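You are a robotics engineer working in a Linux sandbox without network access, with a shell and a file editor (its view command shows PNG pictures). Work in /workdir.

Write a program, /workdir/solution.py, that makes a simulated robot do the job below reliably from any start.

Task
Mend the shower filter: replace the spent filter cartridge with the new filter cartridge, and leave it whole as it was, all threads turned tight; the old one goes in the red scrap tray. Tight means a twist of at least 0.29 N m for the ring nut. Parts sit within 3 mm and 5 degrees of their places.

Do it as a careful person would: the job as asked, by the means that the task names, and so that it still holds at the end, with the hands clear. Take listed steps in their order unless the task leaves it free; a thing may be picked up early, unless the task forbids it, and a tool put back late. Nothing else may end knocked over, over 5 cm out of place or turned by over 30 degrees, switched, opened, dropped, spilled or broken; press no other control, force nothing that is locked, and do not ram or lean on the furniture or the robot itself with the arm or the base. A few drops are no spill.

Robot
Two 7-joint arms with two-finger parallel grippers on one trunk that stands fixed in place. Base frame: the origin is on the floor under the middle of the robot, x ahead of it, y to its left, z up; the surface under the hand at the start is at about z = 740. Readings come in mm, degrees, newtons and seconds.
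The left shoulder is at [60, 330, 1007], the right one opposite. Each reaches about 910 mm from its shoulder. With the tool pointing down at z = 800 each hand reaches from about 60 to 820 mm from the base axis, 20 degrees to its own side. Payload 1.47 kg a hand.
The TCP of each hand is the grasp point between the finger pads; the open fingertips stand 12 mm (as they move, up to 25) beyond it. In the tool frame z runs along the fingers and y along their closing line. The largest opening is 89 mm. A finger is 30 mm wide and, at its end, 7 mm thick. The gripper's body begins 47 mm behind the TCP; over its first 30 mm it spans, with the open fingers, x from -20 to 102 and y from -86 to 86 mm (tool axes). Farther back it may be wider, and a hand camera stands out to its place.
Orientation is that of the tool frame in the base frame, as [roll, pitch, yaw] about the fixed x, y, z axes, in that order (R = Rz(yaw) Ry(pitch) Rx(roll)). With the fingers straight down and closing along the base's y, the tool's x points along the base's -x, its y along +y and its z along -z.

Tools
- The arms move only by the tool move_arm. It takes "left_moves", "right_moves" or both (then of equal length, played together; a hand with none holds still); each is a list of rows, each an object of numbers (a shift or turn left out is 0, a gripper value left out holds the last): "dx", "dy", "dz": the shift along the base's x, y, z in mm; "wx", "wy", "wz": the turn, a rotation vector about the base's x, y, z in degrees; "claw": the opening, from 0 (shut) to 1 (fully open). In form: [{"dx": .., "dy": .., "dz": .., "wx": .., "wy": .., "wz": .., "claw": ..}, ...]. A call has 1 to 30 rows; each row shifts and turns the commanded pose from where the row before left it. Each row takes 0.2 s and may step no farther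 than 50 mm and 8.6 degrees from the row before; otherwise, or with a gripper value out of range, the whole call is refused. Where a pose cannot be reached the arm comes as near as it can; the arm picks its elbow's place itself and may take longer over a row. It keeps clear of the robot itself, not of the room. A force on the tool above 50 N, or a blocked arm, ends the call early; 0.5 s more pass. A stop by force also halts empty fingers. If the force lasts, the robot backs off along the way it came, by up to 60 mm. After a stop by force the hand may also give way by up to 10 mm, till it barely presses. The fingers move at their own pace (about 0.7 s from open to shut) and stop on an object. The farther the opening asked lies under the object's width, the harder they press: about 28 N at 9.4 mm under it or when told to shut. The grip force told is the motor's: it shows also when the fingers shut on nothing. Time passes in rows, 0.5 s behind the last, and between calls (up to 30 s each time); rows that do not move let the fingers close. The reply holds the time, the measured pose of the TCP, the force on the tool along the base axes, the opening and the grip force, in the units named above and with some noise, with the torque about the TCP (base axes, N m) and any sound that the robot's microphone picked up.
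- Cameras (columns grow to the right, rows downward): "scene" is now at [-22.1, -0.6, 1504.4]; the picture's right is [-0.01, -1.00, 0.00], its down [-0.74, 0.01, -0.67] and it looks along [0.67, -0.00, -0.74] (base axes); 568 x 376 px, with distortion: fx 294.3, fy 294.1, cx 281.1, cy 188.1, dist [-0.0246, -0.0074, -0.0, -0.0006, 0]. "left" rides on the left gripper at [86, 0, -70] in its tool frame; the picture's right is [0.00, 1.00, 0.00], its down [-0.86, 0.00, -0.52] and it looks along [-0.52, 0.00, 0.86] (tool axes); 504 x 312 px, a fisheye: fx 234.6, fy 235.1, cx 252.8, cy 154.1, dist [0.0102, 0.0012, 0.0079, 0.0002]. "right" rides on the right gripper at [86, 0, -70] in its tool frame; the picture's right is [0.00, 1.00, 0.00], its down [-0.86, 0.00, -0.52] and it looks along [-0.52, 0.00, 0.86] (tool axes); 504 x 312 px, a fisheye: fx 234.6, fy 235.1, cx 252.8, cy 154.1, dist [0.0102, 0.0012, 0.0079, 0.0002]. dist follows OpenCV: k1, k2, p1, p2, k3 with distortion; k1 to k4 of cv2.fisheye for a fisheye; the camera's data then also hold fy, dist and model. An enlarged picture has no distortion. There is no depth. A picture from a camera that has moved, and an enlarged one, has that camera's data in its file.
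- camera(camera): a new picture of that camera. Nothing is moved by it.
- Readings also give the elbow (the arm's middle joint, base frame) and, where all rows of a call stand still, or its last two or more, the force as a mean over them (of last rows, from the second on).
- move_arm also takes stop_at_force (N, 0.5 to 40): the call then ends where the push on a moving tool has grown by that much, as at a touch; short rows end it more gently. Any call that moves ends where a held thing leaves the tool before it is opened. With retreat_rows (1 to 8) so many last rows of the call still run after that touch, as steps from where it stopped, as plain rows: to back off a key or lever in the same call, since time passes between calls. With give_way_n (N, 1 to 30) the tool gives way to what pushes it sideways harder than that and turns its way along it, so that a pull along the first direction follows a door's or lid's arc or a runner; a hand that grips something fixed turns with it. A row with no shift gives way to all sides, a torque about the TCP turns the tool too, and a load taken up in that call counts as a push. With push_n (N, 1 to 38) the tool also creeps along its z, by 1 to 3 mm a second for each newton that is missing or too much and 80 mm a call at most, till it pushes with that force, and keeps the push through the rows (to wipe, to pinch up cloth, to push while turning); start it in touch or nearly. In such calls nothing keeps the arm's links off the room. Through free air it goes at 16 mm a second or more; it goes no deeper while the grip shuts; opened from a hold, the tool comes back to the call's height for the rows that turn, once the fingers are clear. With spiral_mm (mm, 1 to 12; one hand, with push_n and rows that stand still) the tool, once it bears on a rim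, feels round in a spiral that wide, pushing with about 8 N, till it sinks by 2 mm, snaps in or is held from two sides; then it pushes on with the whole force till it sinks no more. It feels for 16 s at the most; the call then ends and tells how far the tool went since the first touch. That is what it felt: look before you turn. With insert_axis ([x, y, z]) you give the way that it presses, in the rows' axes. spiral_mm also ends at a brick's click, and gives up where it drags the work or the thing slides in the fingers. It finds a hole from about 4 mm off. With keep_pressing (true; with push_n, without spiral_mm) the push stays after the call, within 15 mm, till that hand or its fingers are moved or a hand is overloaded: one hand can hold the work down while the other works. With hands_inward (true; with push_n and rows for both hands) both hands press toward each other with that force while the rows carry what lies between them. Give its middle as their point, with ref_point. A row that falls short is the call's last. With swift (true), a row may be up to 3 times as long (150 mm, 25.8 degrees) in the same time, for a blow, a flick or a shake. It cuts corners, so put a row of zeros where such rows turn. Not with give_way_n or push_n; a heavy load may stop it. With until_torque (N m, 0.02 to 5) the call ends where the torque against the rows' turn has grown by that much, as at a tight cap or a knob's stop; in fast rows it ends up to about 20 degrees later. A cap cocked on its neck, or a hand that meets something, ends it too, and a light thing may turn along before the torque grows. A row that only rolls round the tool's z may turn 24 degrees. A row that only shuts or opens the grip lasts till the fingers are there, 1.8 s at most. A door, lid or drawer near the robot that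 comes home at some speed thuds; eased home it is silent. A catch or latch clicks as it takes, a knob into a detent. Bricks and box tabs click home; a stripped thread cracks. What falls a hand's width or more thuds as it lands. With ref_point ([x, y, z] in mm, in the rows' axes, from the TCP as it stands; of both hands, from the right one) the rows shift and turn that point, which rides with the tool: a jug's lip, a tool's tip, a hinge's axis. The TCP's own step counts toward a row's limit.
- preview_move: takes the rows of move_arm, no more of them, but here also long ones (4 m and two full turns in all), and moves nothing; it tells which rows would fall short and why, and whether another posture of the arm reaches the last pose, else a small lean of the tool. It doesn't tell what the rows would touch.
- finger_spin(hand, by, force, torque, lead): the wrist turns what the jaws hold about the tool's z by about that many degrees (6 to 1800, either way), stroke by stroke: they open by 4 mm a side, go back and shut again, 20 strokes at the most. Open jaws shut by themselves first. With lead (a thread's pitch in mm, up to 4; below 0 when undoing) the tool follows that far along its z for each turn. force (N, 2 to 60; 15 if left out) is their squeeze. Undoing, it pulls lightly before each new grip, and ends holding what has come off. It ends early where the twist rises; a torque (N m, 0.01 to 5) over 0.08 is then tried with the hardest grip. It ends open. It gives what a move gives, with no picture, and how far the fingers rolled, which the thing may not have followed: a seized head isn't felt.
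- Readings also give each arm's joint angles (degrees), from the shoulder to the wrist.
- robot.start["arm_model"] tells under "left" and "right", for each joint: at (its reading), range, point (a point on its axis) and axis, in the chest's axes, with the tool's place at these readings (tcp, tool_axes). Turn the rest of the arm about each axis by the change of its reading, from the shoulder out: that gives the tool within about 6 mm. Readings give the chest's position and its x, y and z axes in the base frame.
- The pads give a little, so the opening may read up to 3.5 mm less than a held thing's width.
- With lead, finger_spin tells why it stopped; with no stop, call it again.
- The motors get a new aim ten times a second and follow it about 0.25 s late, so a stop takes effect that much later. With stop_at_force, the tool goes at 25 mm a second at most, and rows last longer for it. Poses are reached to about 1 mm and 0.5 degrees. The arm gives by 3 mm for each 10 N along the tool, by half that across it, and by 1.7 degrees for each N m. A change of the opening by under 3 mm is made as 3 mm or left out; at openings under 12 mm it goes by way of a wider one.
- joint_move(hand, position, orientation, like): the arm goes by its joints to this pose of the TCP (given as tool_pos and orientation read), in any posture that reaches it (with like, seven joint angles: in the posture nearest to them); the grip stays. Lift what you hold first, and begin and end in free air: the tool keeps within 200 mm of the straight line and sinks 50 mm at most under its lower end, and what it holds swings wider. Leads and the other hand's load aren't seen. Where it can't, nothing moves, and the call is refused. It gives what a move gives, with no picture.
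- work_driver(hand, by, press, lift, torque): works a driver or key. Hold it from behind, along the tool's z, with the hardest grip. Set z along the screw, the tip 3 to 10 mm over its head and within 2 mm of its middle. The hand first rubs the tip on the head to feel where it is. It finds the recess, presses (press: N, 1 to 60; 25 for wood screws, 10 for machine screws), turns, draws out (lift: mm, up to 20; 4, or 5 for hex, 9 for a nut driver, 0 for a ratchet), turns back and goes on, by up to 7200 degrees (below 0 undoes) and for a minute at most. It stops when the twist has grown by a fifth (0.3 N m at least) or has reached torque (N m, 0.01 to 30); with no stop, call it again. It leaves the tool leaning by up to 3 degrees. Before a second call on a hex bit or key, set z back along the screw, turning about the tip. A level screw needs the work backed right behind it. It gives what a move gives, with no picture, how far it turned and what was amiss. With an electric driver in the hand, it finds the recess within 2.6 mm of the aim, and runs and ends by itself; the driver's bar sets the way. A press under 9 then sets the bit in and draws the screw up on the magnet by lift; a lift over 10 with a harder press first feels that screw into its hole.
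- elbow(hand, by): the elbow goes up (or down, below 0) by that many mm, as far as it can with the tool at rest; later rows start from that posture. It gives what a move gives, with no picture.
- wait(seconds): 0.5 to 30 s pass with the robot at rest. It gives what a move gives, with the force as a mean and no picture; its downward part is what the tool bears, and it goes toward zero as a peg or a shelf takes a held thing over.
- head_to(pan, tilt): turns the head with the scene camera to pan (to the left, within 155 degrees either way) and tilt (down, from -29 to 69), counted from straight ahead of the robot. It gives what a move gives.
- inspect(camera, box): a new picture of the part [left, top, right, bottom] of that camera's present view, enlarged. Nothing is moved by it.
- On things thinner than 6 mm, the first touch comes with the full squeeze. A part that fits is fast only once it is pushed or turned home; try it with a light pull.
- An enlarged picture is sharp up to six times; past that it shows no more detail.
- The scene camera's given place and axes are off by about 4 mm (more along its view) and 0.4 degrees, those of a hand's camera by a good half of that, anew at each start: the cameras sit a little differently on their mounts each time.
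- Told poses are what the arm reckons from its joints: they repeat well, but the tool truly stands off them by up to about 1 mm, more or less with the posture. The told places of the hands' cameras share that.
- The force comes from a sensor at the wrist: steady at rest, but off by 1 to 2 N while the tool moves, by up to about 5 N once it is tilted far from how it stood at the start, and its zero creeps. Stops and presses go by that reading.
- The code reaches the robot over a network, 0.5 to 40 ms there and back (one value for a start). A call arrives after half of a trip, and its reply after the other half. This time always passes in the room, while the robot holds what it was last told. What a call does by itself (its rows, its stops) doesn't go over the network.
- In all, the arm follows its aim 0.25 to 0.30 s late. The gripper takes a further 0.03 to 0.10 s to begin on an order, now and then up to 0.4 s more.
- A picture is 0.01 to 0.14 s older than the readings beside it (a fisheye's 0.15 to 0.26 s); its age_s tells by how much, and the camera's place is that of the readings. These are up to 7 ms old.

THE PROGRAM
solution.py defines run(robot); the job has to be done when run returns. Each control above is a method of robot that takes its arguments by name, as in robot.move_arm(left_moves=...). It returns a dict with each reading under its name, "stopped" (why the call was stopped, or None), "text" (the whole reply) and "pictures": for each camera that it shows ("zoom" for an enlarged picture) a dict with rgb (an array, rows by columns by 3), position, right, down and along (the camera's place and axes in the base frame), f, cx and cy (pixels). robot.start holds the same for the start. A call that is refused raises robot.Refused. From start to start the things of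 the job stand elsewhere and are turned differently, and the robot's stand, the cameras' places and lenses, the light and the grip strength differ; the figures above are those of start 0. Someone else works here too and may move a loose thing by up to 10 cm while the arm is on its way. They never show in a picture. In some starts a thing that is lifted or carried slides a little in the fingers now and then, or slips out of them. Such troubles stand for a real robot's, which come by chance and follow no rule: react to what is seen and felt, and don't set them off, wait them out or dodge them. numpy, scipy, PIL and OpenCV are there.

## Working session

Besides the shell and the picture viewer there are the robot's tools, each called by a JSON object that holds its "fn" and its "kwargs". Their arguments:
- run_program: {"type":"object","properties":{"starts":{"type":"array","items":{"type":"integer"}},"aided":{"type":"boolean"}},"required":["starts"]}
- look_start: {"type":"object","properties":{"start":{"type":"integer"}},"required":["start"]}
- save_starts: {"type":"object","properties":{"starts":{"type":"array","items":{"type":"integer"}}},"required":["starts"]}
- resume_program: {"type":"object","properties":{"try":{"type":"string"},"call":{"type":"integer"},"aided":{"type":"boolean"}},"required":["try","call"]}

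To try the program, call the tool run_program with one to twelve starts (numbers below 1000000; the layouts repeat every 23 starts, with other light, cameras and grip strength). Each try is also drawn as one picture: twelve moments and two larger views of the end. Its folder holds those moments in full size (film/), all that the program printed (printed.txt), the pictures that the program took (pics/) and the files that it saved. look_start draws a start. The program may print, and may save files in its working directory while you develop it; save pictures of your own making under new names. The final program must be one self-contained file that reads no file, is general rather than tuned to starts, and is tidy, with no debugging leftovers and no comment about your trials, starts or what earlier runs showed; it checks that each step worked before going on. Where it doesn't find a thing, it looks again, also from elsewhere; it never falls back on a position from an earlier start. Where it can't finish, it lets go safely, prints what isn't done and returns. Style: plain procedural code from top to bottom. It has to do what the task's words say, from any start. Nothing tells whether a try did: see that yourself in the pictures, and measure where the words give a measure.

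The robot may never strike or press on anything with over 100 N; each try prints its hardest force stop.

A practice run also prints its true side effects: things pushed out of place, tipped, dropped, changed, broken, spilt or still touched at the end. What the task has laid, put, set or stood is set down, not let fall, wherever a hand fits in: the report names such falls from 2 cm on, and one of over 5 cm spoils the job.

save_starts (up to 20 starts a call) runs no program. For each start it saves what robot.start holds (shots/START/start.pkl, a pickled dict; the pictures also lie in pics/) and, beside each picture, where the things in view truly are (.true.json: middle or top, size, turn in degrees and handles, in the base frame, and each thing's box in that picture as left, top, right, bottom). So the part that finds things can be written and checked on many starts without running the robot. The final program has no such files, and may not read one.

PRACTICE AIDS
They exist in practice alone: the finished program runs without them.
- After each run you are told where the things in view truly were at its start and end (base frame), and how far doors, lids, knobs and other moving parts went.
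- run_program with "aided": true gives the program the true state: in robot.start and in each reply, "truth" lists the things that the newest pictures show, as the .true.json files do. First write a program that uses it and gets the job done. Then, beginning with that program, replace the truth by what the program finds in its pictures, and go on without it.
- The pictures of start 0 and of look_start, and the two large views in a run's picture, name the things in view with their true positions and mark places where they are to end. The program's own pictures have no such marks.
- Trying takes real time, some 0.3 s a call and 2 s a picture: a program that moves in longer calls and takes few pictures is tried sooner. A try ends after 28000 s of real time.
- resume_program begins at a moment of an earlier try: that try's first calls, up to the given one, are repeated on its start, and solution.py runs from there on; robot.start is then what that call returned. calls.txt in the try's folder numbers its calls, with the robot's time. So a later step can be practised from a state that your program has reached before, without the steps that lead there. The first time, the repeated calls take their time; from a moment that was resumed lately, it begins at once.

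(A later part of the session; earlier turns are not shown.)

{"fn": "run_program", "kwargs": {"starts": [17,2,5,7,11,13,18,21], "aided": true}}

```text
start 17: the program ran to its end; ended at 1663 s after 1005 calls; force stops 0; side effects: none; picture: runs/033_start17/film.png
truly, at the start (base frame, mm): new filter cartridge middle [731.0, -230.0, 776.0], turned -162.0 degrees; strainer ring middle [658.0, 0.0, 862.0], turned -90.0 degrees; clear filter dome middle [658.0, 0.0, 832.0], turned -90.0 degrees; ring nut middle [658.0, 0.0, 785.0], turned -90.0 degrees; spent filter cartridge middle [658.0, 0.0, 829.0], turned -90.0 degrees; scrap top [698.0, 260.0, 744.0], turned -90.0 degrees; red scrap tray middle [698.0, 260.0, 752.0], turned -90.0 degrees
truly, at the end (base frame, mm): new filter cartridge middle [658.0, 0.0, 829.0], turned -150.0 degrees; strainer ring middle [659.0, 1.0, 862.0], turned -110.0 degrees; clear filter dome middle [658.0, 0.0, 832.0], turned 175.0 degrees; ring nut middle [658.0, 0.0, 785.0], turned 81.0 degrees; spent filter cartridge middle [700.0, 260.0, 780.0], turned -55.0 degrees; scrap top [698.0, 260.0, 744.0], turned -90.0 degrees
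MADE SLIP
Setback: the clear dome slipped out of the fingers.
Setback: the strainer ring is not where it was.
MADE SLIP
Setback: the clear dome slipped out of the fingers.
MADE SLIP
Setback: the clear dome slipped out of the fingers.
MADE SLIP
Setback: the clear dome slipped out of the fingers.
MADE SLIP
Setback: the clear dome did not go down.
Setback: the clear dome did not go down.
Setback: the right hand did not get there (out of reach).
Setback: the right hand did not get there (out of reach).
Setback: the right hand did not get there (out of reach).
Setback: the right hand did not get there (out of reach).
Done: the cartridge is replaced and the ring nut is tight.
END t=1662 cpu=56 made slips=5

start 2: the program ran to its end; ended at 1387 s after 832 calls; force stops 0; side effects: none; picture: runs/033_start2/film.png
truly, at the start (base frame, mm): new filter cartridge middle [683.0, -28.0, 776.0], turned -20.0 degrees; strainer ring middle [708.0, 100.0, 862.0], turned -90.0 degrees; clear filter dome middle [708.0, 100.0, 832.0], turned -90.0 degrees; ring nut middle [708.0, 100.0, 785.0], turned -90.0 degrees; spent filter cartridge middle [708.0, 100.0, 829.0], turned -90.0 degrees; scrap top [748.0, 360.0, 744.0], turned -90.0 degrees
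truly, at the end (base frame, mm): new filter cartridge middle [708.0, 100.0, 829.0], turned -9.0 degrees; strainer ring middle [708.0, 99.0, 862.0], turned -123.0 degrees; clear filter dome middle [708.0, 101.0, 832.0], turned -123.0 degrees; ring nut middle [708.0, 100.0, 785.0], turned -132.0 degrees; spent filter cartridge middle [751.0, 362.0, 780.0], turned -120.0 degrees; scrap top [748.0, 360.0, 744.0], turned -90.0 degrees
MADE SLIP
Setback: the strainer ring slipped out of the fingers.
MADE SLIP
Setback: the spent cartridge slipped out of the fingers.
MADE SLIP
Setback: the new cartridge slipped out of the fingers.
Setback: the strainer ring cannot be set down as it is held.
MADE SLIP
Setback: the strainer ring slipped out of the fingers.
MADE SLIP
Setback: the clear dome slipped out of the fingers.
Done: the cartridge is replaced and the ring nut is tight.
END t=1387 cpu=48 made slips=5

start 5: the program ran to its end; ended at 112 s after 105 calls; force stops 0; side effects: none; picture: runs/033_start5/film.png
truly, at the start (base frame, mm): new filter cartridge middle [619.0, -207.0, 776.0], turned -156.0 degrees; strainer ring middle [658.0, 0.0, 862.0], turned -90.0 degrees; clear filter dome middle [658.0, 0.0, 832.0], turned -90.0 degrees; ring nut middle [658.0, 0.0, 785.0], turned -90.0 degrees; spent filter cartridge middle [658.0, 0.0, 829.0], turned -90.0 degrees; scrap top [698.0, 260.0, 744.0], turned -90.0 degrees; red scrap tray middle [698.0, 260.0, 752.0], turned -90.0 degrees
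truly, at the end (base frame, mm): new filter cartridge middle [619.0, -207.0, 776.0], turned -156.0 degrees; strainer ring middle [658.0, 0.0, 862.0], turned -90.0 degrees; clear filter dome middle [658.0, 0.0, 832.0], turned -90.0 degrees; ring nut middle [658.0, 0.0, 785.0], turned -90.0 degrees; spent filter cartridge middle [658.0, 0.0, 829.0], turned -90.0 degrees; scrap top [698.0, 260.0, 744.0], turned -90.0 degrees; shower filter leaflet middle [827.0, -54.0, 873.0], turned -84.0 degrees; red scrap tray middle [698.0, 260.0, 752.0], turned -90.0 degrees
hand did not get there (out of reach).
Setback: the left hand did not get there (out of reach).
Setback: the left hand did not get there (out of reach).
Setback: the left hand did not get there (out of reach).
Setback: the left hand did not get there (out of reach).
Setback: the left hand did not get there (out of reach).
Setback: the left hand did not get there (out of reach).
Setback: the left hand did not get there (out of reach).
Setback: the left hand did not get there (out of reach).
Setback: the left hand did not get there (out of reach).
Setback: the left hand did not get there (out of reach).
Setback: the left hand did not get there (out of reach).
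Setback: the left hand did not get there (out of reach).
Setback: the left hand did not get there (out of reach).
Setback: the left hand did not get there (out of reach).
Setback: the left hand did not get there (out of reach).
Setback: the left hand did not get there (out of reach).
Setback: the left hand did not get there (out of reach).
Setback: the left hand did not get there (out of reach).
Setback: the left hand did not get there (out of reach).
Setback: the left hand did not get there (out of reach).
Setback: the left hand did not get there (out of reach).
Setback: the left hand did not get there (out of reach).
Setback: the left hand did not get there (out of reach).
Setback: the left hand did not get there (out of reach).
Setback: the left hand did not get there (out of reach).
Setback: the left hand did not get there (out of reach).
Setback: the left hand did not get there (out of reach).
Setback: the left hand did not get there (out of reach).
Setback: the left hand did not get there (out of reach).
Setback: the left hand did not get there (out of reach).
Setback: the left hand did not get there (out of reach).
Setback: the left hand did not get there (out of reach).
Setback: the left hand did not get there (out of reach).
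Setback: the left hand did not get there (out of reach).
Setback: the left hand did not get there (out of reach).
Setback: the left hand did not get there (out of reach).
Setback: the left hand did not get there (out of reach).
Setback: the left hand did not get there (out of reach).
Setback: the left hand did not get there (out of reach).
Setback: the left hand did not get there (out of reach).
Setback: the left hand did not get there (out of reach).
Not done: the new cartridge is not in its place; the spent cartridge is not in the scrap tray.
END t=112 cpu=1 made slips=0

start 7: the program ran to its end; ended at 1306 s after 801 calls; force stops 0; side effects: sf scrap was pushed out of place; picture: runs/033_start7/film.png
truly, at the start (base frame, mm): new filter cartridge middle [820.0, -86.0, 776.0], turned -18.0 degrees; strainer ring middle [708.0, -150.0, 862.0], turned -90.0 degrees; clear filter dome middle [708.0, -150.0, 832.0], turned -90.0 degrees; ring nut middle [708.0, -150.0, 785.0], turned -90.0 degrees; spent filter cartridge middle [708.0, -150.0, 829.0], turned -90.0 degrees; scrap top [748.0, 110.0, 744.0], turned -90.0 degrees
truly, at the end (base frame, mm): new filter cartridge middle [508.0, -128.0, 776.0], turned -119.0 degrees; strainer ring middle [454.0, -212.0, 747.0], turned 121.0 degrees; clear filter dome middle [495.0, -270.0, 786.0], turned -100.0 degrees; ring nut middle [495.0, -269.0, 749.0], turned 79.0 degrees; spent filter cartridge middle [817.0, 5.0, 756.0], turned 129.0 degrees; scrap top [602.0, -165.0, 747.0], turned 129.0 degrees
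MADE SLIP
Setback: the strainer ring slipped out of the fingers.
MADE SLIP
Setback: the spent cartridge slipped out of the fingers.
Setback: the new cartridge is not where it was.
Setback: the new cartridge is not where it was.
MADE SLIP
Setback: the new cartridge slipped out of the fingers.
MADE SLIP
Setback: the spent cartridge slipped out of the fingers.
Setback: the fingers met something on their way to the spent cartridge.
Setback: the fingers met something on their way to the spent cartridge.
Setback: the spent cartridge slipped out of the fingers.
Setback: the fingers met something on their way to the spent cartridge.
Setback: the fingers met something on their way to the spent cartridge.
Setback: the fingers met something on their way to the spent cartridge.
Setback: the fingers met something on their way to the spent cartridge.
Setback: the fingers met something on their way to the spent cartridge.
Setback: the fingers met something on their way to the spent cartridge.
Setback: the fingers met something on their way to the spent cartridge.
Setback: the fingers met something on their way to the spent cartridge.
Setback: the fingers met something on their way to the spent cartridge.
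MADE SLIP
Setback: the spent cartridge slipped out of the fingers.
Setback: the new cartridge did not go down.
Setback: the new cartridge did not go down.
Setback: the new cartridge is not where it was.
Not done: the new cartridge is not in its place; the strainer ring is not in its place; the clear do
END t=1306 cpu=85 made slips=5

start 11: the program ran to its end; ended at 931 s after 625 calls; force stops 0; side effects: none; picture: runs/033_start11/film.png
truly, at the start (base frame, mm): new filter cartridge middle [560.0, 57.0, 776.0], turned 28.0 degrees; strainer ring middle [658.0, 100.0, 862.0], turned -90.0 degrees; clear filter dome middle [658.0, 100.0, 832.0], turned -90.0 degrees; ring nut middle [658.0, 100.0, 785.0], turned -90.0 degrees; spent filter cartridge middle [658.0, 100.0, 829.0], turned -90.0 degrees; scrap top [698.0, 360.0, 744.0], turned -90.0 degrees
truly, at the end (base frame, mm): new filter cartridge middle [657.0, 101.0, 829.0], turned 56.0 degrees; strainer ring middle [732.0, -15.0, 757.0], turned 176.0 degrees; clear filter dome middle [490.0, 179.0, 786.0], turned -96.0 degrees; ring nut middle [489.0, 179.0, 749.0], turned -73.0 degrees; spent filter cartridge middle [698.0, 363.0, 780.0], turned -76.0 degrees; scrap top [698.0, 360.0, 744.0], turned -90.0 degrees
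MADE SLIP
Setback: the clear dome slipped out of the fingers.
MADE SLIP
Setback: the new cartridge slipped out of the fingers.
MADE SLIP
Setback: the strainer ring slipped out of the fingers.
MADE SLIP
Setback: the strainer ring slipped out of the fingers.
Setback: the fingers met something on their way to the strainer ring.
Setback: the fingers met something on their way to the strainer ring.
Setback: no hand can take the strainer ring.
Setback: no hand can take the strainer ring.
Setback: no hand can take the strainer ring.
Setback: no hand can take the strainer ring.
Setback: no hand can take the strainer ring.
Setback: no hand can take the strainer ring.
Setback: no hand can take the strainer ring.
Setback: no hand can take the strainer ring.
Setback: no hand can take the strainer ring.
Setback: no hand can take the strainer ring.
Setback: no hand can take the strainer ring.
Setback: no hand can take the strainer ring.
Setback: no hand can take the strainer ring.
Setback: no hand can take the strainer ring.
Not done: the strainer ring is not in its place; the clear dome is not in its place; the ring nut is
END t=898 cpu=83 made slips=4

start 13: the program ran to its end; ended at 639 s after 590 calls; force stops 0; side effects: none; picture: runs/033_start13/film.png
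truly, at the start (base frame, mm): new filter cartridge middle [623.0, -231.0, 776.0], turned 154.0 degrees; strainer ring middle [658.0, 0.0, 862.0], turned -90.0 degrees; clear filter dome middle [658.0, 0.0, 832.0], turned -90.0 degrees; ring nut middle [658.0, 0.0, 785.0], turned -90.0 degrees; spent filter cartridge middle [658.0, 0.0, 829.0], turned -90.0 degrees; scrap top [698.0, 260.0, 744.0], turned -90.0 degrees
truly, at the end (base frame, mm): 
MADE SLIP
Setback: the clear dome slipped out of the fingers.
MADE SLIP
Setback: the strainer ring slipped out of the fingers.
MADE SLIP
Setback: the spent cartridge slipped out of the fingers.
Setback: no hand can take the spent cartridge.
Setback: no hand can take the spent cartridge.
Setback: no hand can take the spent cartridge.
Setback: no hand can take the spent cartridge.
Setback: no hand can take the spent cartridge.
Setback: no hand can take the spent cartridge.
Setback: no hand can take the spent cartridge.
Setback: no hand can take the spent cartridge.
Setback: no hand can take the spent cartridge.
Setback: no hand can take the spent cartridge.
Setback: no hand can take the spent cartridge.
Setback: no hand can take the spent cartridge.
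Setback: no hand can take the spent cartridge.
Setback: no hand can take the spent cartridge.
Setback: no hand can take the spent cartridge.
Setback: no hand can take the spent cartridge.
Setback: no hand can take the spent cartridge.
Not done: the new cartridge is not in its place; the strainer ring is not in its place; the clear do
END t=541 cpu=119 made slips=3

start 18: the program ran to its end; ended at 1365 s after 769 calls; force stops 0; side effects: none; picture: runs/033_start18/film.png
truly, at the start (base frame, mm): new filter cartridge middle [718.0, -63.0, 776.0], turned -156.0 degrees; strainer ring middle [658.0, 100.0, 862.0], turned -90.0 degrees; clear filter dome middle [658.0, 100.0, 832.0], turned -90.0 degrees; ring nut middle [658.0, 100.0, 785.0], turned -90.0 degrees; spent filter cartridge middle [658.0, 100.0, 829.0], turned -90.0 degrees; scrap top [698.0, 360.0, 744.0], turned -90.0 degrees
truly, at the end (base frame, mm): new filter cartridge middle [658.0, 100.0, 829.0], turned -63.0 degrees; strainer ring middle [659.0, 100.0, 862.0], turned 30.0 degrees; clear filter dome middle [658.0, 100.0, 832.0], turned -56.0 degrees; ring nut middle [658.0, 100.0, 785.0], turned -56.0 degrees; spent filter cartridge middle [697.0, 361.0, 780.0], turned -66.0 degrees; scrap top [698.0, 360.0, 744.0], turned -90.0 degrees
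MADE SLIP
Setback: the strainer ring slipped out of the fingers.
MADE SLIP
Setback: the new cartridge slipped out of the fingers.
MADE SLIP
Setback: the new cartridge slipped out of the fingers.
MADE SLIP
Setback: the strainer ring slipped out of the fingers.
MADE SLIP
Setback: the clear dome slipped out of the fingers.
Done: the cartridge is replaced and the ring nut is tight.
END t=1365 cpu=56 made slips=5

start 21: the program ran to its end; ended at 1494 s after 898 calls; force stops 0; side effects: none; picture: runs/033_start21/film.png
truly, at the start (base frame, mm): new filter cartridge middle [622.0, -81.0, 776.0], turned 140.0 degrees; strainer ring middle [658.0, 50.0, 862.0], turned -90.0 degrees; clear filter dome middle [658.0, 50.0, 832.0], turned -90.0 degrees; ring nut middle [658.0, 50.0, 785.0], turned -90.0 degrees; spent filter cartridge middle [658.0, 50.0, 829.0], turned -90.0 degrees; scrap top [698.0, 310.0, 744.0], turned -90.0 degrees
truly, at the end (base frame, mm): new filter cartridge middle [658.0, 51.0, 829.0], turned 87.0 degrees; strainer ring middle [658.0, 51.0, 862.0], turned 61.0 degrees; clear filter dome middle [658.0, 51.0, 832.0], turned 0.0 degrees; ring nut middle [658.0, 50.0, 785.0], turned -123.0 degrees; spent filter cartridge middle [691.0, 320.0, 760.0], turned -16.0 degrees; scrap top [698.0, 311.0, 744.0], turned -90.0 degrees
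MADE SLIP
Setback: the clear dome slipped out of the fingers.
MADE SLIP
Setback: the spent cartridge slipped out of the fingers.
MADE SLIP
Setback: the spent cartridge slipped out of the fingers.
MADE SLIP
Setback: the strainer ring slipped out of the fingers.
Setback: the strainer ring cannot be set down as it is held.
Setback: the strainer ring cannot be set down as it is held.
MADE SLIP
Setback: the strainer ring slipped out of the fingers.
Done: the cartridge is replaced and the ring nut is tight.
END t=1494 cpu=57 made slips=5
```

```bash
cd /workdir && ls && ls runs | tail -5 && ls runs/033 && wc -l src/*.py && cat src/a_head.py src/c_motion.py
```

```text
dev
m0.png
m1.png
pics
runs
shots
solution.py
src
start0
033_start18
033_start2
033_start21
033_start5
033_start7ls: cannot access 'runs/033': No such file or directory
```

```bash
cd /workdir && cat src/e_task.py
```

```text
# ---------------------------------------------------------------- taking and setting down

def pick_up(job, name, hand, pose, hold):
    """Grips the part and lifts it clear. Returns False, with nothing done, if it is found elsewhere than planned."""
    planned, label, width = job['parts'][name], PARTS[name]['label'], grip_width(name, hold)
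    approach(job, hand, pose)
    set_jaws(job, hand, width + GAPE)
    for _ in range(2):
        look_at(job, hand, name)
        part = job['parts'][name]
        if np.linalg.norm(part['foot'] - planned['foot']) > 9 or part['axis'] @ planned['axis'] < 0.985:
            return False
        heading = pose[3]
        if abs(planned['axis'][2]) < 0.9:
            heading += wrap(heading_of(part['axis']) - heading_of(planned['axis']))
        goal = grip_pose(name, part, heading, pose[4], hold)
        over = np.r_[goal[:2], read_pose(job, hand)[2], goal[3:]]
        if not follow(job, hand, [over, goal], mm=5, stop_at_force=7):
            raise RuntimeError(f'the fingers met something on their way to the {label}')
    set_jaws(job, hand, width - 14)
    if abs(read_width(job, hand) - width + 0.5) > 4:
        set_jaws(job, hand, width + GAPE)
        raise RuntimeError(f'the {label} is not between the fingers')
    job['held'] = dict(in_tool(job, name, hold, *read_frame(job, hand)), hand=hand, tries=0)
    for gone in [name] + ['nut'] * int(job['held']['rider']):
        job['parts'][gone]['at'] = 'lost'
    start = read_pose(job, hand)
    if not lift_clear(job, hand):
        if name in ('dome', 'nut') and planned['at'] == 'filter':
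            job['thread'] = 'engaged'
        lower(job, hand, start, 2)
        let_go(job, hand)
        raise RuntimeError(f'the {label} did not come off')
    return True


def lift_clear(job, hand):
    """Lifts the held part over what is under it, gently at first. Returns False if something holds it back."""
    pose = read_pose(job, hand)
    rise = max(safe_height(job, pose, carried_points(job, hand), obstacles(job)) - pose[2], 0)
    return (follow(job, hand, [raised(pose, min(rise, 15))], mm=1.2, stop_at_force=15)
            and follow(job, hand, [raised(pose, rise)], mm=5, stop_at_force=12))


def check_hold(job, hand):
    """Measures how the part sits in the fingers, as it may have slid."""
    held, (place, axes) = job['held'], read_frame(job, hand)
    found = not held['by_ends'] and measure(job, hand, held['name'], *held_pose(job), (3, 36), (0.15, 0.001))
    if found:
        held.update(foot=(found[0] - place) @ axes, axis=unit(found[1] @ axes * [1, 0, 1]))


def lower(job, hand, pose, slack):
    """Lowers the held part till it touches. Returns whether it went as deep as the pose, but for the slack."""
    for force in (3.5, 6, 9):
        follow(job, hand, [raised(pose, -15)], mm=2, stop_at_force=force)
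        if read_pose(job, hand)[2] < pose[2] + slack:
            return True
    return False


def let_go(job, hand):
    """Opens the fingers, rises and looks how the part was left."""
    name, width = job['held']['name'], job['held']['width']
    lose_hold(job)
    set_jaws(job, hand, width + GAPE)
    note_part(job, name, job['parts'][name]['foot'], job['parts'][name]['axis'])
    pose = read_pose(job, hand)
    pose[2] = max(pose[2] + 40, safe_height(job, pose, carried_points(job, hand), obstacles(job)))
    follow(job, hand, [pose], mm=15)
    look_at(job, hand, name)
    if name == 'dome' and job['parts']['strainer']['at'] == 'filter':
        job['parts']['strainer']['at'] = 'lost'


def set_down(job, places, pitches):
    """Carries the held part to the best of the places and sets it down there."""
    hand, held, label = job['held']['hand'], job['held'], PARTS[job['held']['name']]['label']
    check_hold(job, hand)
    options = lay_options(job, hand, held, read_pose(job, hand), places, pitches)
    if not options:
        raise RuntimeError(f'the {label} cannot be set down as it is held')
    _, pose, place, pitch = options[0]
    for aside in ((0, 0), (0, 0), (1.5, 0), (-1.5, 0), (0, 1.5), (0, -1.5)):
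        travel(job, hand, pose)
        check_hold(job, hand)
        pose = lay_pose(held, place + [*aside, 0], pose[3], pitch)
        if abs(pose[4] - read_pose(job, hand)[4]) > 4:
            travel(job, hand, pose)
        for _ in range(2):
            follow(job, hand, [np.r_[pose[:2], read_pose(job, hand)[2], pose[3:]]])
        if lower(job, hand, pose, 2 if place[2] > job['filter'][2] + 20 else 7) or not lift_clear(job, hand):
            return let_go(job, hand)
    raise RuntimeError(f'the {label} did not go down')


def put_aside(job):
    """Gets a part that could not be placed out of the fingers: on a free spot, or else as it hangs."""
    hand, held = job['held']['hand'], job['held']
    spots = free_spots(job, held['name'])
    held['tries'] += 1
    lift_clear(job, hand)
    pose = read_pose(job, hand)
    if held['tries'] == 1:
        return set_down(job, spots, [0] if lay_options(job, hand, held, pose, spots, [0]) else [90, -90])
    if held['tries'] == 2 and spots:
        travel(job, hand, np.r_[spots[0][0], twisted(hand, spots[0][0], twist_of(hand, pose)), pose[4]])
    follow(job, hand, [raised(read_pose(job, hand), -200)], mm=3, stop_at_force=5)
    let_go(job, hand)


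def move_part(job, name, places, pitches, margin=MARGIN):
    """Tries to bring a part to one of the places. Returns False if no hand can."""
    plan = plan_move(job, name, places, pitches, margin)
    if plan and pick_up(job, name, *plan):
        set_down(job, places, pitches)
    return plan is not None


def put_on_table(job, name):
    """Stands a part on a free spot; one that cannot be righted in one go is laid so that it can be next time.
    Where the fingers have no room, a loose part beside it is taken away, or at last they feel their way in."""
    parts = job['parts']
    beside = [other for other in PARTS if other != name and parts[other]['at'] == 'table'
              and np.linalg.norm(parts[other]['foot'] - parts[name]['foot']) < 130]
    for margin, chosen, pitches in itertools.product((MARGIN, -5), [name] + beside, ([0], [90, -90])):
        if move_part(job, chosen, free_spots(job, chosen), pitches, margin):
            return
    parts[name]['at'] = 'lost'
    raise RuntimeError(f"no hand can take the {PARTS[name]['label']}")


# ---------------------------------------------------------------- the ring nut

def nut_pose(job, heading):
    part = dict(foot=np.r_[job['filter'][:2], job['parts']['nut']['foot'][2]], axis=UP)
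    return grip_pose('nut', part, heading, 45, PARTS['nut']['holds'][0])


def plan_swing(job):
    """The hand and the range of headings, counterclockwise, in which it can swing the nut the farthest."""
    things, points = obstacles(job, 'nut'), jaw_points(NUT_WIDTH)
    best, score = None, 30
    for hand in SIDE:
        for twists, bonus in ((range(23, 94, 5), 10), (range(337, 266, -5), 0)):
            run_of = []
            for twist in twists:
                pose = nut_pose(job, twisted(hand, job['filter'], twist))
                run_of = run_of + [pose[3]] if np.isfinite(strain(job, hand, pose, points, things)) else []
                value = 5 * len(run_of) + bonus + spare_reach(hand, pose) / 20 if len(run_of) > 7 else 0
                if value > score:
                    best, score = (hand, min(run_of), max(run_of)), value
    return best


def swing(job, hand, start, end, degrees, **stops):
    """Swings the hand about the filter's axis from one heading to another."""
    headings = np.linspace(start, end, int(abs(end - start) / (degrees - 0.3)) + 2)[1:]
    return follow(job, hand, [nut_pose(job, heading) for heading in headings], degrees=degrees, **stops)


def reach_for_nut(job, hand, heading):
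    approach(job, hand, nut_pose(job, heading))
    set_jaws(job, hand, NUT_WIDTH + GAPE)
    if not follow(job, hand, [nut_pose(job, heading)], mm=5, stop_at_force=7):
        raise RuntimeError('the fingers met something on their way to the ring nut')


def grip_nut(job, hand):
    follow(job, hand, [nut_pose(job, read_pose(job, hand)[3])])
    set_jaws(job, hand, NUT_WIDTH - 14)
    if abs(read_width(job, hand) - NUT_WIDTH + 0.5) > 3:
        raise RuntimeError('the ring nut is not between the fingers')


def wind_nut(job, angle):
    """Keeps track of the nut's height on the thread."""
    nut = job['parts']['nut']
    nut['foot'] = np.r_[nut['foot'][:2], max(nut['foot'][2] + PITCH * angle / 360, seat_of(job, 'nut')[2])]


def unscrew(job, hand, first, last):
    """Undoes the nut stroke by stroke till it follows a light pull."""
    reach_for_nut(job, hand, first)
    job['thread'] = 'engaged'
    for _ in range(int(10 * 360 / (last - first))):
        grip_nut(job, hand)
        swing(job, hand, first, last, 8)
        wind_nut(job, last - first)
        before = read_pose(job, hand)[2]
        play(job, hand, [{'dz': 1.8}, {'dz': 1.8}, {'dz': 0}])
        if read_pose(job, hand)[2] > before + 2.2:
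            job['thread'] = 'free'
            return
        set_jaws(job, hand, NUT_WIDTH + GAPE)
        swing(job, hand, last, first, 8)
    raise RuntimeError('the ring nut did not come free')


def read_twist(job, hand):
    """The torque about the filter's axis. It rattles in a hard grip, so this is an upper value of many readings."""
    values = []
    for rows in (1, 2, 3) * 4:
        play(job, hand, [{'dz': 0}] * rows)
        arm = (read_frame(job, hand)[0] - job['filter']) / 1000
        values.append(job['reply'][hand + '_ft_torque'][2] + np.cross(arm, job['reply'][hand + '_wrist_force'])[2])
    return sorted(values)[-3]


def nip_up(job, hand, angle):
    """Turns the nut on in small steps, by that angle at most, till it bears twice the twist asked for.
    Returns whether it got tight; the pads may slip before that, but not under one and a half times the twist."""
    zero, most = read_twist(job, hand), 0
    grip_nut(job, hand)
    for _ in range(int(angle / 3)):
        pivot = (job['filter'] - read_frame(job, hand)[0]) * [1, 1, 0]
        play(job, hand, [{'wz': -1}] * 3 + [{'dz': 0}], ref_point=pivot.tolist())
        most = max(most, read_twist(job, hand) - zero)
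        if most > 2.1 * TIGHT:
            break
    set_jaws(job, hand, NUT_WIDTH + GAPE)
    return most > 1.5 * TIGHT


def screw_on(job, hand, first, last):
    """Does the nut up stroke by stroke till it resists, and then nips it up."""
    reach_for_nut(job, hand, last)
    job['thread'] = 'engaged'
    for _ in range(int(10 * 360 / (last - first))):
        grip_nut(job, hand)
        resisted = not swing(job, hand, last, first, 3, until_torque=0.22)
        heading = first + wrap(read_pose(job, hand)[3] - first)
        wind_nut(job, heading - last)
        set_jaws(job, hand, NUT_WIDTH + GAPE)
        swing(job, hand, heading, last, 8)
        if resisted:
            if nip_up(job, hand, last - first):
                job['thread'] = 'tight'
                return
            swing(job, hand, first + wrap(read_pose(job, hand)[3] - first), last, 8)
    raise RuntimeError('the ring nut did not get tight')


def work_nut(job, action):
    """Unscrews the nut or screws it on, first clearing the way of a new cartridge that stands in it."""
    plan = plan_swing(job)
    if plan is None and job['parts']['new']['at'] == 'table':
        return put_on_table(job, 'new')
    if plan is None:
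        raise RuntimeError('there is no room to turn the ring nut')
    job['main'] = hand = plan[0]
    try:
        action(job, *plan)
    finally:
        if abs(read_width(job, hand) - NUT_WIDTH) < 12:
            set_jaws(job, hand, NUT_WIDTH + GAPE)
    hover_over(job, hand, job['filter'], 180)
    look_at(job, hand, 'nut')


# ---------------------------------------------------------------- the job

def is_seated(job, name):
    part = job['parts'][name]
    off = part['foot'] - seat_of(job, name)
    return (part['at'] == 'filter' and np.hypot(*off[:2]) < 2.8 and tilt_of(part['axis']) < 5
            and -3 < off[2] < 2.8 + THREAD_LENGTH * (name == 'nut' and job['thread'] != 'tight'))


def next_step(job):
    """Does the first thing that is not yet as it should be. Returns False when there is none."""
    parts = job['parts']
    built = 0
    while built < len(BUILD_ORDER) and is_seated(job, BUILD_ORDER[built]):
        built += 1
    in_the_way = [name for name in ['old'] + BUILD_ORDER[built:] if parts[name]['at'] == 'filter']
    if 'nut' in in_the_way and job['thread'] != 'free':
        work_nut(job, unscrew)
    elif 'dome' in in_the_way and nut_rides(job):
        put_on_table(job, 'dome')
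    elif in_the_way and in_the_way[-1] != 'old':
        put_on_table(job, in_the_way[-1])
    elif parts['old']['at'] != 'tray':
        if not move_part(job, 'old', [(job['tray'], 0)], [0, 90, -90]):
            put_on_table(job, 'old')
    elif built < len(BUILD_ORDER):
        name = BUILD_ORDER[built]
        place = seat_of(job, name) + UP * THREAD_LENGTH * (name == 'nut')
        if tilt_of(parts[name]['axis']) > 10 or not move_part(job, name, [(place, 0)], [0]):
            put_on_table(job, name)
    elif job['thread'] != 'tight':
        work_nut(job, screw_on)
    else:
        return False
    return True


def work(job):
    """Takes step after step. After a setback it frees its hands, finds all parts again and goes on from there."""
    for step in range(80):
        try:
            if job['held']:
                put_aside(job)
            if step < 70 and job['setbacks'] < 20:
                if not job['measured']:
                    find_filter(job)
                    measure_filter(job)
                    job['measured'] = True
                take_stock(job)
                if next_step(job):
                    continue
            park_both(job)
            break
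        except (RuntimeError, ValueError, cv2.error, job['robot'].Refused) as trouble:
            print(f'Setback: {trouble}.')
            job['setbacks'] += 1


def report(job):
    undone = [f"the {PARTS[name]['label']} is not in its place" for name in BUILD_ORDER if not is_seated(job, name)]
    if job['parts']['old']['at'] != 'tray':
        undone.append('the spent cartridge is not in the scrap tray')
    if job['thread'] != 'tight':
        undone.append('the ring nut is not tight')
    print(f"Not done: {'; '.join(undone)}." if undone else 'Done: the cartridge is replaced and the ring nut is tight.')


def run(robot):
    unseen = {name: dict(at='lost', foot=np.array([500.0, 0.0, TABLE_GUESS]), axis=UP) for name in PARTS}
    job = dict(robot=robot, reply=robot.start, parts=unseen, held=None, thread='tight', main='right', parked=set(),
               filter=np.array([2000.0, 0.0, TABLE_GUESS]), measured=False, tray=None, rim=np.zeros((0, 4)),
               clutter=np.zeros((0, 4)), open=False, setbacks=0, dice=np.random.default_rng(0))
    job['mounts'] = camera_mounts(job)
    work(job)
    report(job)
```

```bash
cd /workdir && cat src/a_head.py src/c_motion.py
```

```text
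"""Replaces the cartridge of the shower filter, using the scene camera, the hand cameras and touch.

Lengths are in mm, angles in degrees. A pose of a hand is [x, y, z, heading, lean]: the fingers close
level and across the heading, and point down and, by the lean, along the heading.
A part is told by the middle of its foot and by its axis, which points from the foot to the top.
"""
import itertools

import cv2
import numpy as np
from scipy.spatial.transform import Rotation

UP = np.array([0.0, 0.0, 1.0])
SIDE = {'left': 1, 'right': -1}
TABLE_GUESS = 740.0

# seat: the foot's height over the table in the whole filter; holds: where the pads may grip, over the foot.
PARTS = {
    'old': dict(label='spent cartridge', radius=16.0, height=72, seat=53, holds=(42, 25, 54)),
    'new': dict(label='new cartridge', radius=16.0, height=72, seat=53, holds=(42, 25, 54)),
    'strainer': dict(label='strainer ring', radius=16.5, height=14, seat=115, holds=(20.5, 7)),
    'dome': dict(label='clear dome', radius=21.5, height=93, seat=46, holds=(54, 36, 68)),
    'nut': dict(label='ring nut', radius=29.0, height=18, seat=36, holds=(20.5, 9)),
}
BUILD_ORDER = ['new', 'strainer', 'dome', 'nut']
PITCH = 1.4
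THREAD_LENGTH = 8.5
NUT_WIDTH = 2 * PARTS['nut']['radius']
NUT_SAG = 12.0
TIGHT = 0.29
GAPE = 17.0
MARGIN = 2.5


# ---------------------------------------------------------------- geometry

def unit(v):
    return v / np.maximum(np.linalg.norm(v, axis=-1, keepdims=True), 1e-9)


def ramp(x, low, high):
    return np.clip((x - low) / (high - low), 0, 1)


def wrap(angle):
    return (angle + 180) % 360 - 180


def level(heading):
    """The level direction of a heading."""
    a = np.radians(heading)
    return np.stack([np.cos(a), np.sin(a), 0 * a], -1)


def heading_of(v):
    return np.degrees(np.arctan2(v[..., 1], v[..., 0]))


def tilt_of(axis):
    return np.degrees(np.arccos(np.clip(axis[2], -1, 1)))


def frame_of(axis):
    """A right-handed frame whose third column is the axis."""
    first = unit(np.cross([0, 1, 0] if abs(axis[2]) > 0.7 else UP, axis))
    return np.column_stack([first, np.cross(axis, first), axis])


def middle_of(name, foot, axis):
    return foot + axis * PARTS[name]['height'] / 2


def body_of(name, foot, axis):
    """Points on the mantle of a part."""
    part = PARTS[name]
    ring = part['radius'] * level(np.arange(0, 360, 30)) @ frame_of(axis).T
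    return np.vstack([foot + ring + axis * z for z in np.linspace(0, part['height'], 2 + part['height'] // 30)])


def tool_axes(pose):
    return Rotation.from_euler('ZY', [pose[3], -pose[4]], degrees=True).as_matrix() * [-1, 1, -1]


def raised(pose, by):
    return pose + [0, 0, by, 0, 0]


def finger_tip(width):
    """How far the fingertips stand beyond the TCP at that opening."""
    return np.sqrt(55 ** 2 - (width / 2 - 9) ** 2) - 30


def hand_points(width):
    """Points on the fingers, palm, camera and wrist, in the tool frame."""
    half, tip = width / 2, finger_tip(width)
    fingers = [(half, tip), (half + 7, tip), (half, tip - 25), (half + 14, tip - 25), (half + 42, tip - 52),
               (half + 42, -77)]
    points = [(x, side * y, z) for y, z in fingers for x in (-15, 0, 15) for side in (-1, 1)]
    points += [(x, y, -47) for x in (-20, 20) for y in (-40, -20, 0, 20, 40)]
    points += [(x, y, z) for x, z in ((60, -55), (97, -66), (102, -95)) for y in (-24, 0, 24)]
    points += [(x, y, z) for x, y, _ in 45 * level(np.arange(0, 360, 45)) for z in (-100, -150, -200, -250)]
    return np.array(points)


def shoulder(hand):
    return np.array([60.0, 330.0 * SIDE[hand], 1007.0])


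def twist_of(hand, pose):
    """The heading against the line from the shoulder. The wrist can turn from just over 0 to just under 360."""
    return (SIDE[hand] * (pose[3] - heading_of(pose[:3] - shoulder(hand))) + 5) % 360 - 5


def twisted(hand, point, twist):
    """The heading that has that twist at that point."""
    return heading_of(point - shoulder(hand)) + SIDE[hand] * twist


def spare_reach(hand, pose):
    along = tool_axes(pose)[:, 2]
    arm = pose[:3] - 247 * along - shoulder(hand)
    return 649 - np.hypot(arm @ along, np.linalg.norm(np.cross(arm, along)) - 76)


# ---------------------------------------------------------------- moving the hands

def read_frame(job, hand):
    """The measured place and axes of the tool."""
    reply = job['reply']
    axes = Rotation.from_euler('xyz', reply[hand + '_orientation'], degrees=True).as_matrix()
    return np.array(reply[hand + '_tool_pos'], float), axes


def read_pose(job, hand):
    place, axes = read_frame(job, hand)
    heading = heading_of(axes[:, 1]) - 90
    return np.r_[place, heading, np.degrees(np.arctan2(axes[:, 2] @ level(heading), -axes[2, 2]))]


def read_width(job, hand):
    return job['reply'][hand + '_gripper_width']


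def held_pose(job):
    place, axes = read_frame(job, job['held']['hand'])
    return place + axes @ job['held']['foot'], axes @ job['held']['axis']


def lose_hold(job):
    """Notes where the load left the fingers. It counts as lost till it is seen."""
    foot, axis = held_pose(job)
    for name in [job['held']['name']] + ['nut'] * int(job['held']['rider']):
        job['parts'][name] = dict(at='lost', foot=foot, axis=axis)
    job['held'] = None


def play(job, hand, rows, **stops):
    """Plays rows. Returns False if one of the given stops ended them, and raises at any other trouble."""
    for first in range(0, len(rows), 30):
        job['reply'] = job['robot'].move_arm(**{hand + '_moves': rows[first:first + 30]}, **stops)
        stopped, held = job['reply']['stopped'], job['held']
        if held and ('left the tool' in (stopped or '') or read_width(job, hand) < held['width'] - 6):
            lose_hold(job)
            raise RuntimeError(f"the {PARTS[held['name']]['label']} slipped out of the fingers")
        if stopped and stops:
            return False
        if stopped or 'out of reach' in job['reply']['text']:
            raise RuntimeError(f"the {hand} hand did not get there ({stopped or 'out of reach'})")
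    return True


def follow(job, hand, poses, mm=25.0, degrees=7.0, **stops):
    """Moves through the poses in rows of at most so many mm and degrees."""
    place, axes = read_frame(job, hand)
    rows = []
    for pose in poses:
        shift = pose[:3] - place
        turn = Rotation.from_matrix(tool_axes(pose) @ axes.T).as_rotvec(degrees=True)
        count = int(max(np.linalg.norm(shift) / mm, np.linalg.norm(turn) / degrees)) + 1
        rows += [dict(zip(('dx', 'dy', 'dz', 'wx', 'wy', 'wz'), (np.r_[shift, turn] / count).tolist()))] * count
        place, axes = pose[:3], tool_axes(pose)
    return play(job, hand, rows + [{'dz': 0}], **stops)


def set_jaws(job, hand, width):
    play(job, hand, [{'claw': float(np.clip(width / 89, 0, 1))}, {'dz': 0}])


def obstacles(job, without=None):
    """All that stands on the table, as upright cylinders: x, y, radius and the height of the top."""
    x, y, table = job['filter']
    things = [(x, y, 29, table + 32), (x, y, 24.5, table + 46), (x, y, 17, table + 53), (x, y, 5, table + 65),
              (x, y, 52, table + 7)]
    for side in (-1, 1):
        things += [(x, y + side * 42, 17, table + 29), (x, y + side * 46, 24, table + 10)]
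    for name, part in job['parts'].items():
        if name != without and part['at'] != 'lost':
            radius, top = PARTS[name]['radius'], body_of(name, part['foot'], part['axis'])[:, 2].max()
            if part['at'] != 'filter':
                radius += 5
            elif name in ('old', 'new'):
                things.append((*part['foot'][:2], 7, top))
                top -= 13
            for z in np.linspace(0, PARTS[name]['height'], 1 if tilt_of(part['axis']) < 5 else 4):
                things.append((*(part['foot'] + part['axis'] * z)[:2], radius, top))
    return np.vstack([things, job['rim'], job['clutter']])


def side_gaps(points, things):
    return np.linalg.norm(points[:, None, :2] - things[:, :2], axis=-1) - things[:, 2]


def load_points(held, sag):
    """Points on the held part and on the nut, if that rides on it and hangs so far below, in the tool frame."""
    body = body_of(held['name'], held['foot'], held['axis'])
    return np.vstack([body, body_of('nut', held['foot'] - sag * held['axis'], held['axis'])]) if held['rider'] else body


def carried_points(job, hand):
    """Points on the hand and on what it holds, in the tool frame."""
    points = hand_points(read_width(job, hand))
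    return np.vstack([points, load_points(job['held'], NUT_SAG)]) if job['held'] else points


def safe_height(job, pose, points, things):
    """The TCP's height at which these points pass over everything. An empty hand stays above all loose parts."""
    points = points @ tool_axes(pose).T + [pose[0], pose[1], 0]
    tops = np.where(side_gaps(points, things) < 14, things[:, 3], 0).max(1)
    return np.max(np.maximum(tops, job['filter'][2] + (0 if job['held'] else 92)) + 18 - points[:, 2])


def travel(job, hand, goal):
    """Takes the hand to the goal, or as low over it as is safe. A load is kept low over what it passes."""
    start = read_pose(job, hand)
    twists = twist_of(hand, start), twist_of(hand, goal)
    count = 2 + int(max(np.linalg.norm(goal[:2] - start[:2]) / 15, abs(twists[1] - twists[0]) / 5,
                        abs(goal[4] - start[4]) / 5))
    poses = np.linspace(start, goal, count)
    poses[:, 3] = twisted(hand, poses[:, :3], np.linspace(*twists, count))
    for pose in poses[1:-1]:
        while min(spare_reach(hand, pose), spare_reach(hand, raised(pose, 120))) < 8:
            pose[:3] -= 5 * unit(pose[:3] - shoulder(hand))
    points, things = carried_points(job, hand), obstacles(job, job['held'] and job['held']['name'])
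    needed = np.array([safe_height(job, pose, points, things) for pose in poses])
    steps = abs(np.subtract.outer(range(count), range(count)))
    heights = (needed - 22 * np.maximum(steps - 1, 0)).max(1)
    if job['held']:
        poses[:, 2] = heights
    else:
        poses[:, 2] = np.maximum(poses[:, 2], heights)
    if poses[0, 2] > start[2] + 3:
        follow(job, hand, poses[:1], mm=20)
    follow(job, hand, [*poses[1:], np.r_[goal[:2], max(goal[2], needed[-1]), goal[3:]]], mm=30 if job['held'] else 45)


def go_to_station(job, hand, bearing, twist):
    """Draws the empty hand back and holds it high near its shoulder, with the elbow up and the wrist bent."""
    pose = read_pose(job, hand)
    out = (pose[:3] - shoulder(hand)) * [1, 1, 0]
    if np.linalg.norm(out) > 560 or pose[2] < 1000:
        travel(job, hand, np.r_[shoulder(hand) + unit(out) * min(500, np.linalg.norm(out)) + UP * 10, pose[3:]])
    pose = np.r_[shoulder(hand) + 330 * level(bearing) + UP * 55, bearing + SIDE[hand] * twist, 0]
    job['reply'] = job['robot'].joint_move(
        hand=hand, position=pose[:3].tolist(), like=[float(-SIDE[hand] * bearing), -29, 0, 129, 0, 80, float(twist - 180)],
        orientation=Rotation.from_matrix(tool_axes(pose)).as_euler('xyz', degrees=True).tolist())


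def park(job, hand):
    if hand not in job['parked']:
        go_to_station(job, hand, 30.0 * SIDE[hand], 45)
        job['parked'].add(hand)


def park_both(job):
    for hand in SIDE:
        park(job, hand)


def approach(job, hand, goal):
    """Brings the empty hand over the goal with the other one out of the way. Wide turns are made at a station."""
    park(job, 'left' if hand == 'right' else 'right')
    now, joints = read_pose(job, hand), job['reply'][hand + '_joint angles']
    if (hand in job['parked'] or abs(twist_of(hand, now) - twist_of(hand, goal)) > 100 or now[4] * goal[4] < -100
            or abs(joints[2]) > 20 or joints[5] < 3):
        go_to_station(job, hand, heading_of(goal[:3] - shoulder(hand)), twist_of(hand, goal))
        job['parked'].discard(hand)
    travel(job, hand, goal)


# ---------------------------------------------------------------- choosing grips

def strain(job, hand, pose, points, things, margin=MARGIN):
    """How awkward a pose is for the arm and how close it comes to things; infinite where it will not do."""
    twist = twist_of(hand, pose)
    outward = abs(wrap(twist if pose[4] > 0 else twist - 180))
    spare = min(spare_reach(hand, pose), spare_reach(hand, raised(pose, 120)))
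    if spare < 12 or abs(pose[4]) > 58 or not 14 < twist < 346 or (outward < 19 and abs(pose[4]) > 5):
        return np.inf
    points = points @ tool_axes(pose).T + pose[:3]
    gaps = np.maximum(side_gaps(points, things), points[:, 2:] - things[:, 3]).min(0)
    if gaps.min() < margin or points[:, 2].min() < job['filter'][2] + 1:
        return np.inf
    return (np.sum(np.sort(np.maximum(1 - gaps / 22, 0))[-4:] ** 2) * 25 + 25 * ramp(spare, 70, 0) + 8 * ramp(outward, 35, 10)
            + abs(wrap(twist - 45)) / 15 + job['dice'].uniform(0, 6 * job['setbacks']))


def grip_width(name, hold):
    """A part is held across its axis, so far over its foot, or by its ends where the hold is None."""
    return PARTS[name]['height'] if hold is None else 2 * PARTS[name]['radius']


def jaw_points(width):
    return np.vstack([hand_points(width + GAPE), hand_points(width)])


def grip_pose(name, part, heading, lean, hold):
    """The pose at which the pads close on the part, with their corners over its underside. A part that stands on
    its head is taken a little short, so that the corners also clear the side it is laid on."""
    if hold is None:
        point = middle_of(name, part['foot'], part['axis']) - (PARTS[name]['radius'] - 7) * level(heading)
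    else:
        point = part['foot'] + part['axis'] * hold - 3 * np.sign(lean) * level(heading) * (part['axis'][2] < -0.9)
    pose = np.r_[point, heading, lean]
    axes = tool_axes(pose)
    underside = body_of(name, part['foot'], part['axis'])[:, 2].min()
    pose[2] = max(pose[2], underside + 2.8 + 10 * abs(axes[2, 2]) + 15 * abs(axes[2, 0]))
    pose[:3] -= axes[:, 2] * (finger_tip(grip_width(name, hold)) - 10)
    return pose


def nut_rides(job):
    """Whether the nut is round the dome, so that it comes along on the dome's flange."""
    dome, nut = job['parts']['dome'], job['parts']['nut']
    off = middle_of('nut', nut['foot'], nut['axis']) - middle_of('dome', dome['foot'], dome['axis'])
    return abs(off @ dome['axis']) < 54 and np.linalg.norm(np.cross(off, dome['axis'])) < 12


def in_tool(job, name, hold, place, axes):
    """The part as a tool at that place and with those axes would hold it. The pads centre it and square it up."""
    part = job['parts'][name]
    middle = (middle_of(name, part['foot'], part['axis']) - place) @ axes * [1, 0, 1]
    axis = unit(part['axis'] @ axes * ([0, 1, 0] if hold is None else [1, 0, 1]))
    return dict(name=name, foot=middle - axis * PARTS[name]['height'] / 2, axis=axis, by_ends=hold is None,
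                width=grip_width(name, hold), rider=name == 'dome' and nut_rides(job))


def grips(job, hand, name, margin):
    """The ways for this hand to take the part, as (cost, pose, hold), best first."""
    part, things, holds = job['parts'][name], obstacles(job, name), PARTS[name]['holds']
    along, standing = heading_of(part['axis']), abs(part['axis'][2]) > 0.985
    if standing:
        headings = twisted(hand, part['foot'], np.r_[23:114:10, 247:338:10])
        leans = (45, 35, 25, 10) if part['axis'][2] > 0 else (45, 40, -45)
    else:
        headings, leans = (along, along + 180), (-50, -45, -38, -25, -12, 0, 12, 25, 38, 45, 50)
    ways = [(hold, headings, leans, 12 * rank) for rank, hold in enumerate(holds)]
    if abs(part['axis'][2]) < 0.3:
        ways += [(hold, along + np.array([-15, 15, 165, 195]), leans, 70) for hold in holds]
        ways += [(None, (along - 90, along + 90), (25, 10, 40, 0), 100)] * (PARTS[name]['height'] < 80)
    found = []
    for hold, headings, leans, extra in ways:
        points = jaw_points(grip_width(name, hold))
        for heading, lean in itertools.product(headings, leans):
            pose = grip_pose(name, part, heading, lean, hold)
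            cost = strain(job, hand, pose, points, things, margin) + extra + standing * abs(abs(lean) - 37) / 2
            if np.isfinite(cost):
                found.append((cost, pose, hold))
    return sorted(found, key=lambda option: option[0])


def lay_pose(held, place, heading, pitch):
    """The pose at which the held part rests on place, with its axis pitched that far from upright along the heading."""
    lean = 20 if held['by_ends'] else wrap(np.degrees(np.arctan2(-held['axis'][0], -held['axis'][2])) - pitch)
    pose = np.r_[place, heading, lean]
    body = load_points(held, 0) @ tool_axes(pose).T
    pose[:3] -= [*body[:, :2].mean(0), body[:, 2].min()]
    return pose


def lay_options(job, hand, held, start, places, pitches):
    """The ways to set the held part down from the pose start, as (cost, pose, place, pitch), best first.
    A part that is laid on the table is laid across the arm's line, where it is easy to take again."""
    things, points = obstacles(job, held['name']), jaw_points(held['width'])
    found = []
    for (place, extra), pitch in itertools.product(places, pitches):
        twists = np.arange(23, 114, 10)
        if held['by_ends'] and pitch == 0:
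            continue
        if pitch and len(places) > 1:
            twists = twists[:2] if held['by_ends'] else twists[6:9]
        for twist in twists if twist_of(hand, start) < 180 else 360 - twists:
            pose = lay_pose(held, place, twisted(hand, place, twist), pitch)
            cost = strain(job, hand, pose, points, things) + extra + np.linalg.norm(pose[:2] - start[:2]) / 15
            if np.isfinite(cost):
                found.append((cost + abs(twist_of(hand, pose) - twist_of(hand, start)) / 20, pose, place, pitch))
    return sorted(found, key=lambda option: option[0])


def plan_move(job, name, places, pitches, margin):
    """The best hand, grip pose and hold for bringing the part to one of the places; None if there is none."""
    best, lowest = None, np.inf
    for hand in SIDE:
        tried = set()
        for cost, pose, hold in grips(job, hand, name, margin):
            kind = pose[4], hold, twist_of(hand, pose) < 180
            cost += 10 * (hand != job['main'])
            if kind not in tried and cost < lowest:
                tried.add(kind)
                held = in_tool(job, name, hold, pose[:3], tool_axes(pose))
                lays = lay_options(job, hand, held, pose, places, pitches)
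                if lays and cost + lays[0][0] < lowest:
                    best, lowest = (hand, pose, hold), cost + lays[0][0]
    return best


def free_spots(job, name):
    """A few places on the table with room around them and in reach of both hands, as (place, cost)."""
    spots = np.array([(x, y, job['filter'][2]) for x in range(430, 660, 20) for y in range(-300, 301, 20)], float)
    room = side_gaps(spots, obstacles(job, name)).min(1)
    from_filter = np.linalg.norm(spots - job['filter'], axis=1)
    from_arms = np.max([np.linalg.norm((spots - shoulder(hand))[:, :2], axis=1) for hand in SIDE], 0)
    costs = 60 * ramp(room, 120, 50) + from_filter / 20 + 30 * ramp(from_arms, 680, 800)
    costs[(room < 55) | (from_filter < 175)] = np.inf
    chosen = []
    while len(chosen) < 6 and np.isfinite(costs.min()):
        chosen.append((spots[costs.argmin()], costs.min()))
        costs[np.linalg.norm(spots - chosen[-1][0], axis=1) < 60] = np.inf
    return chosen
```

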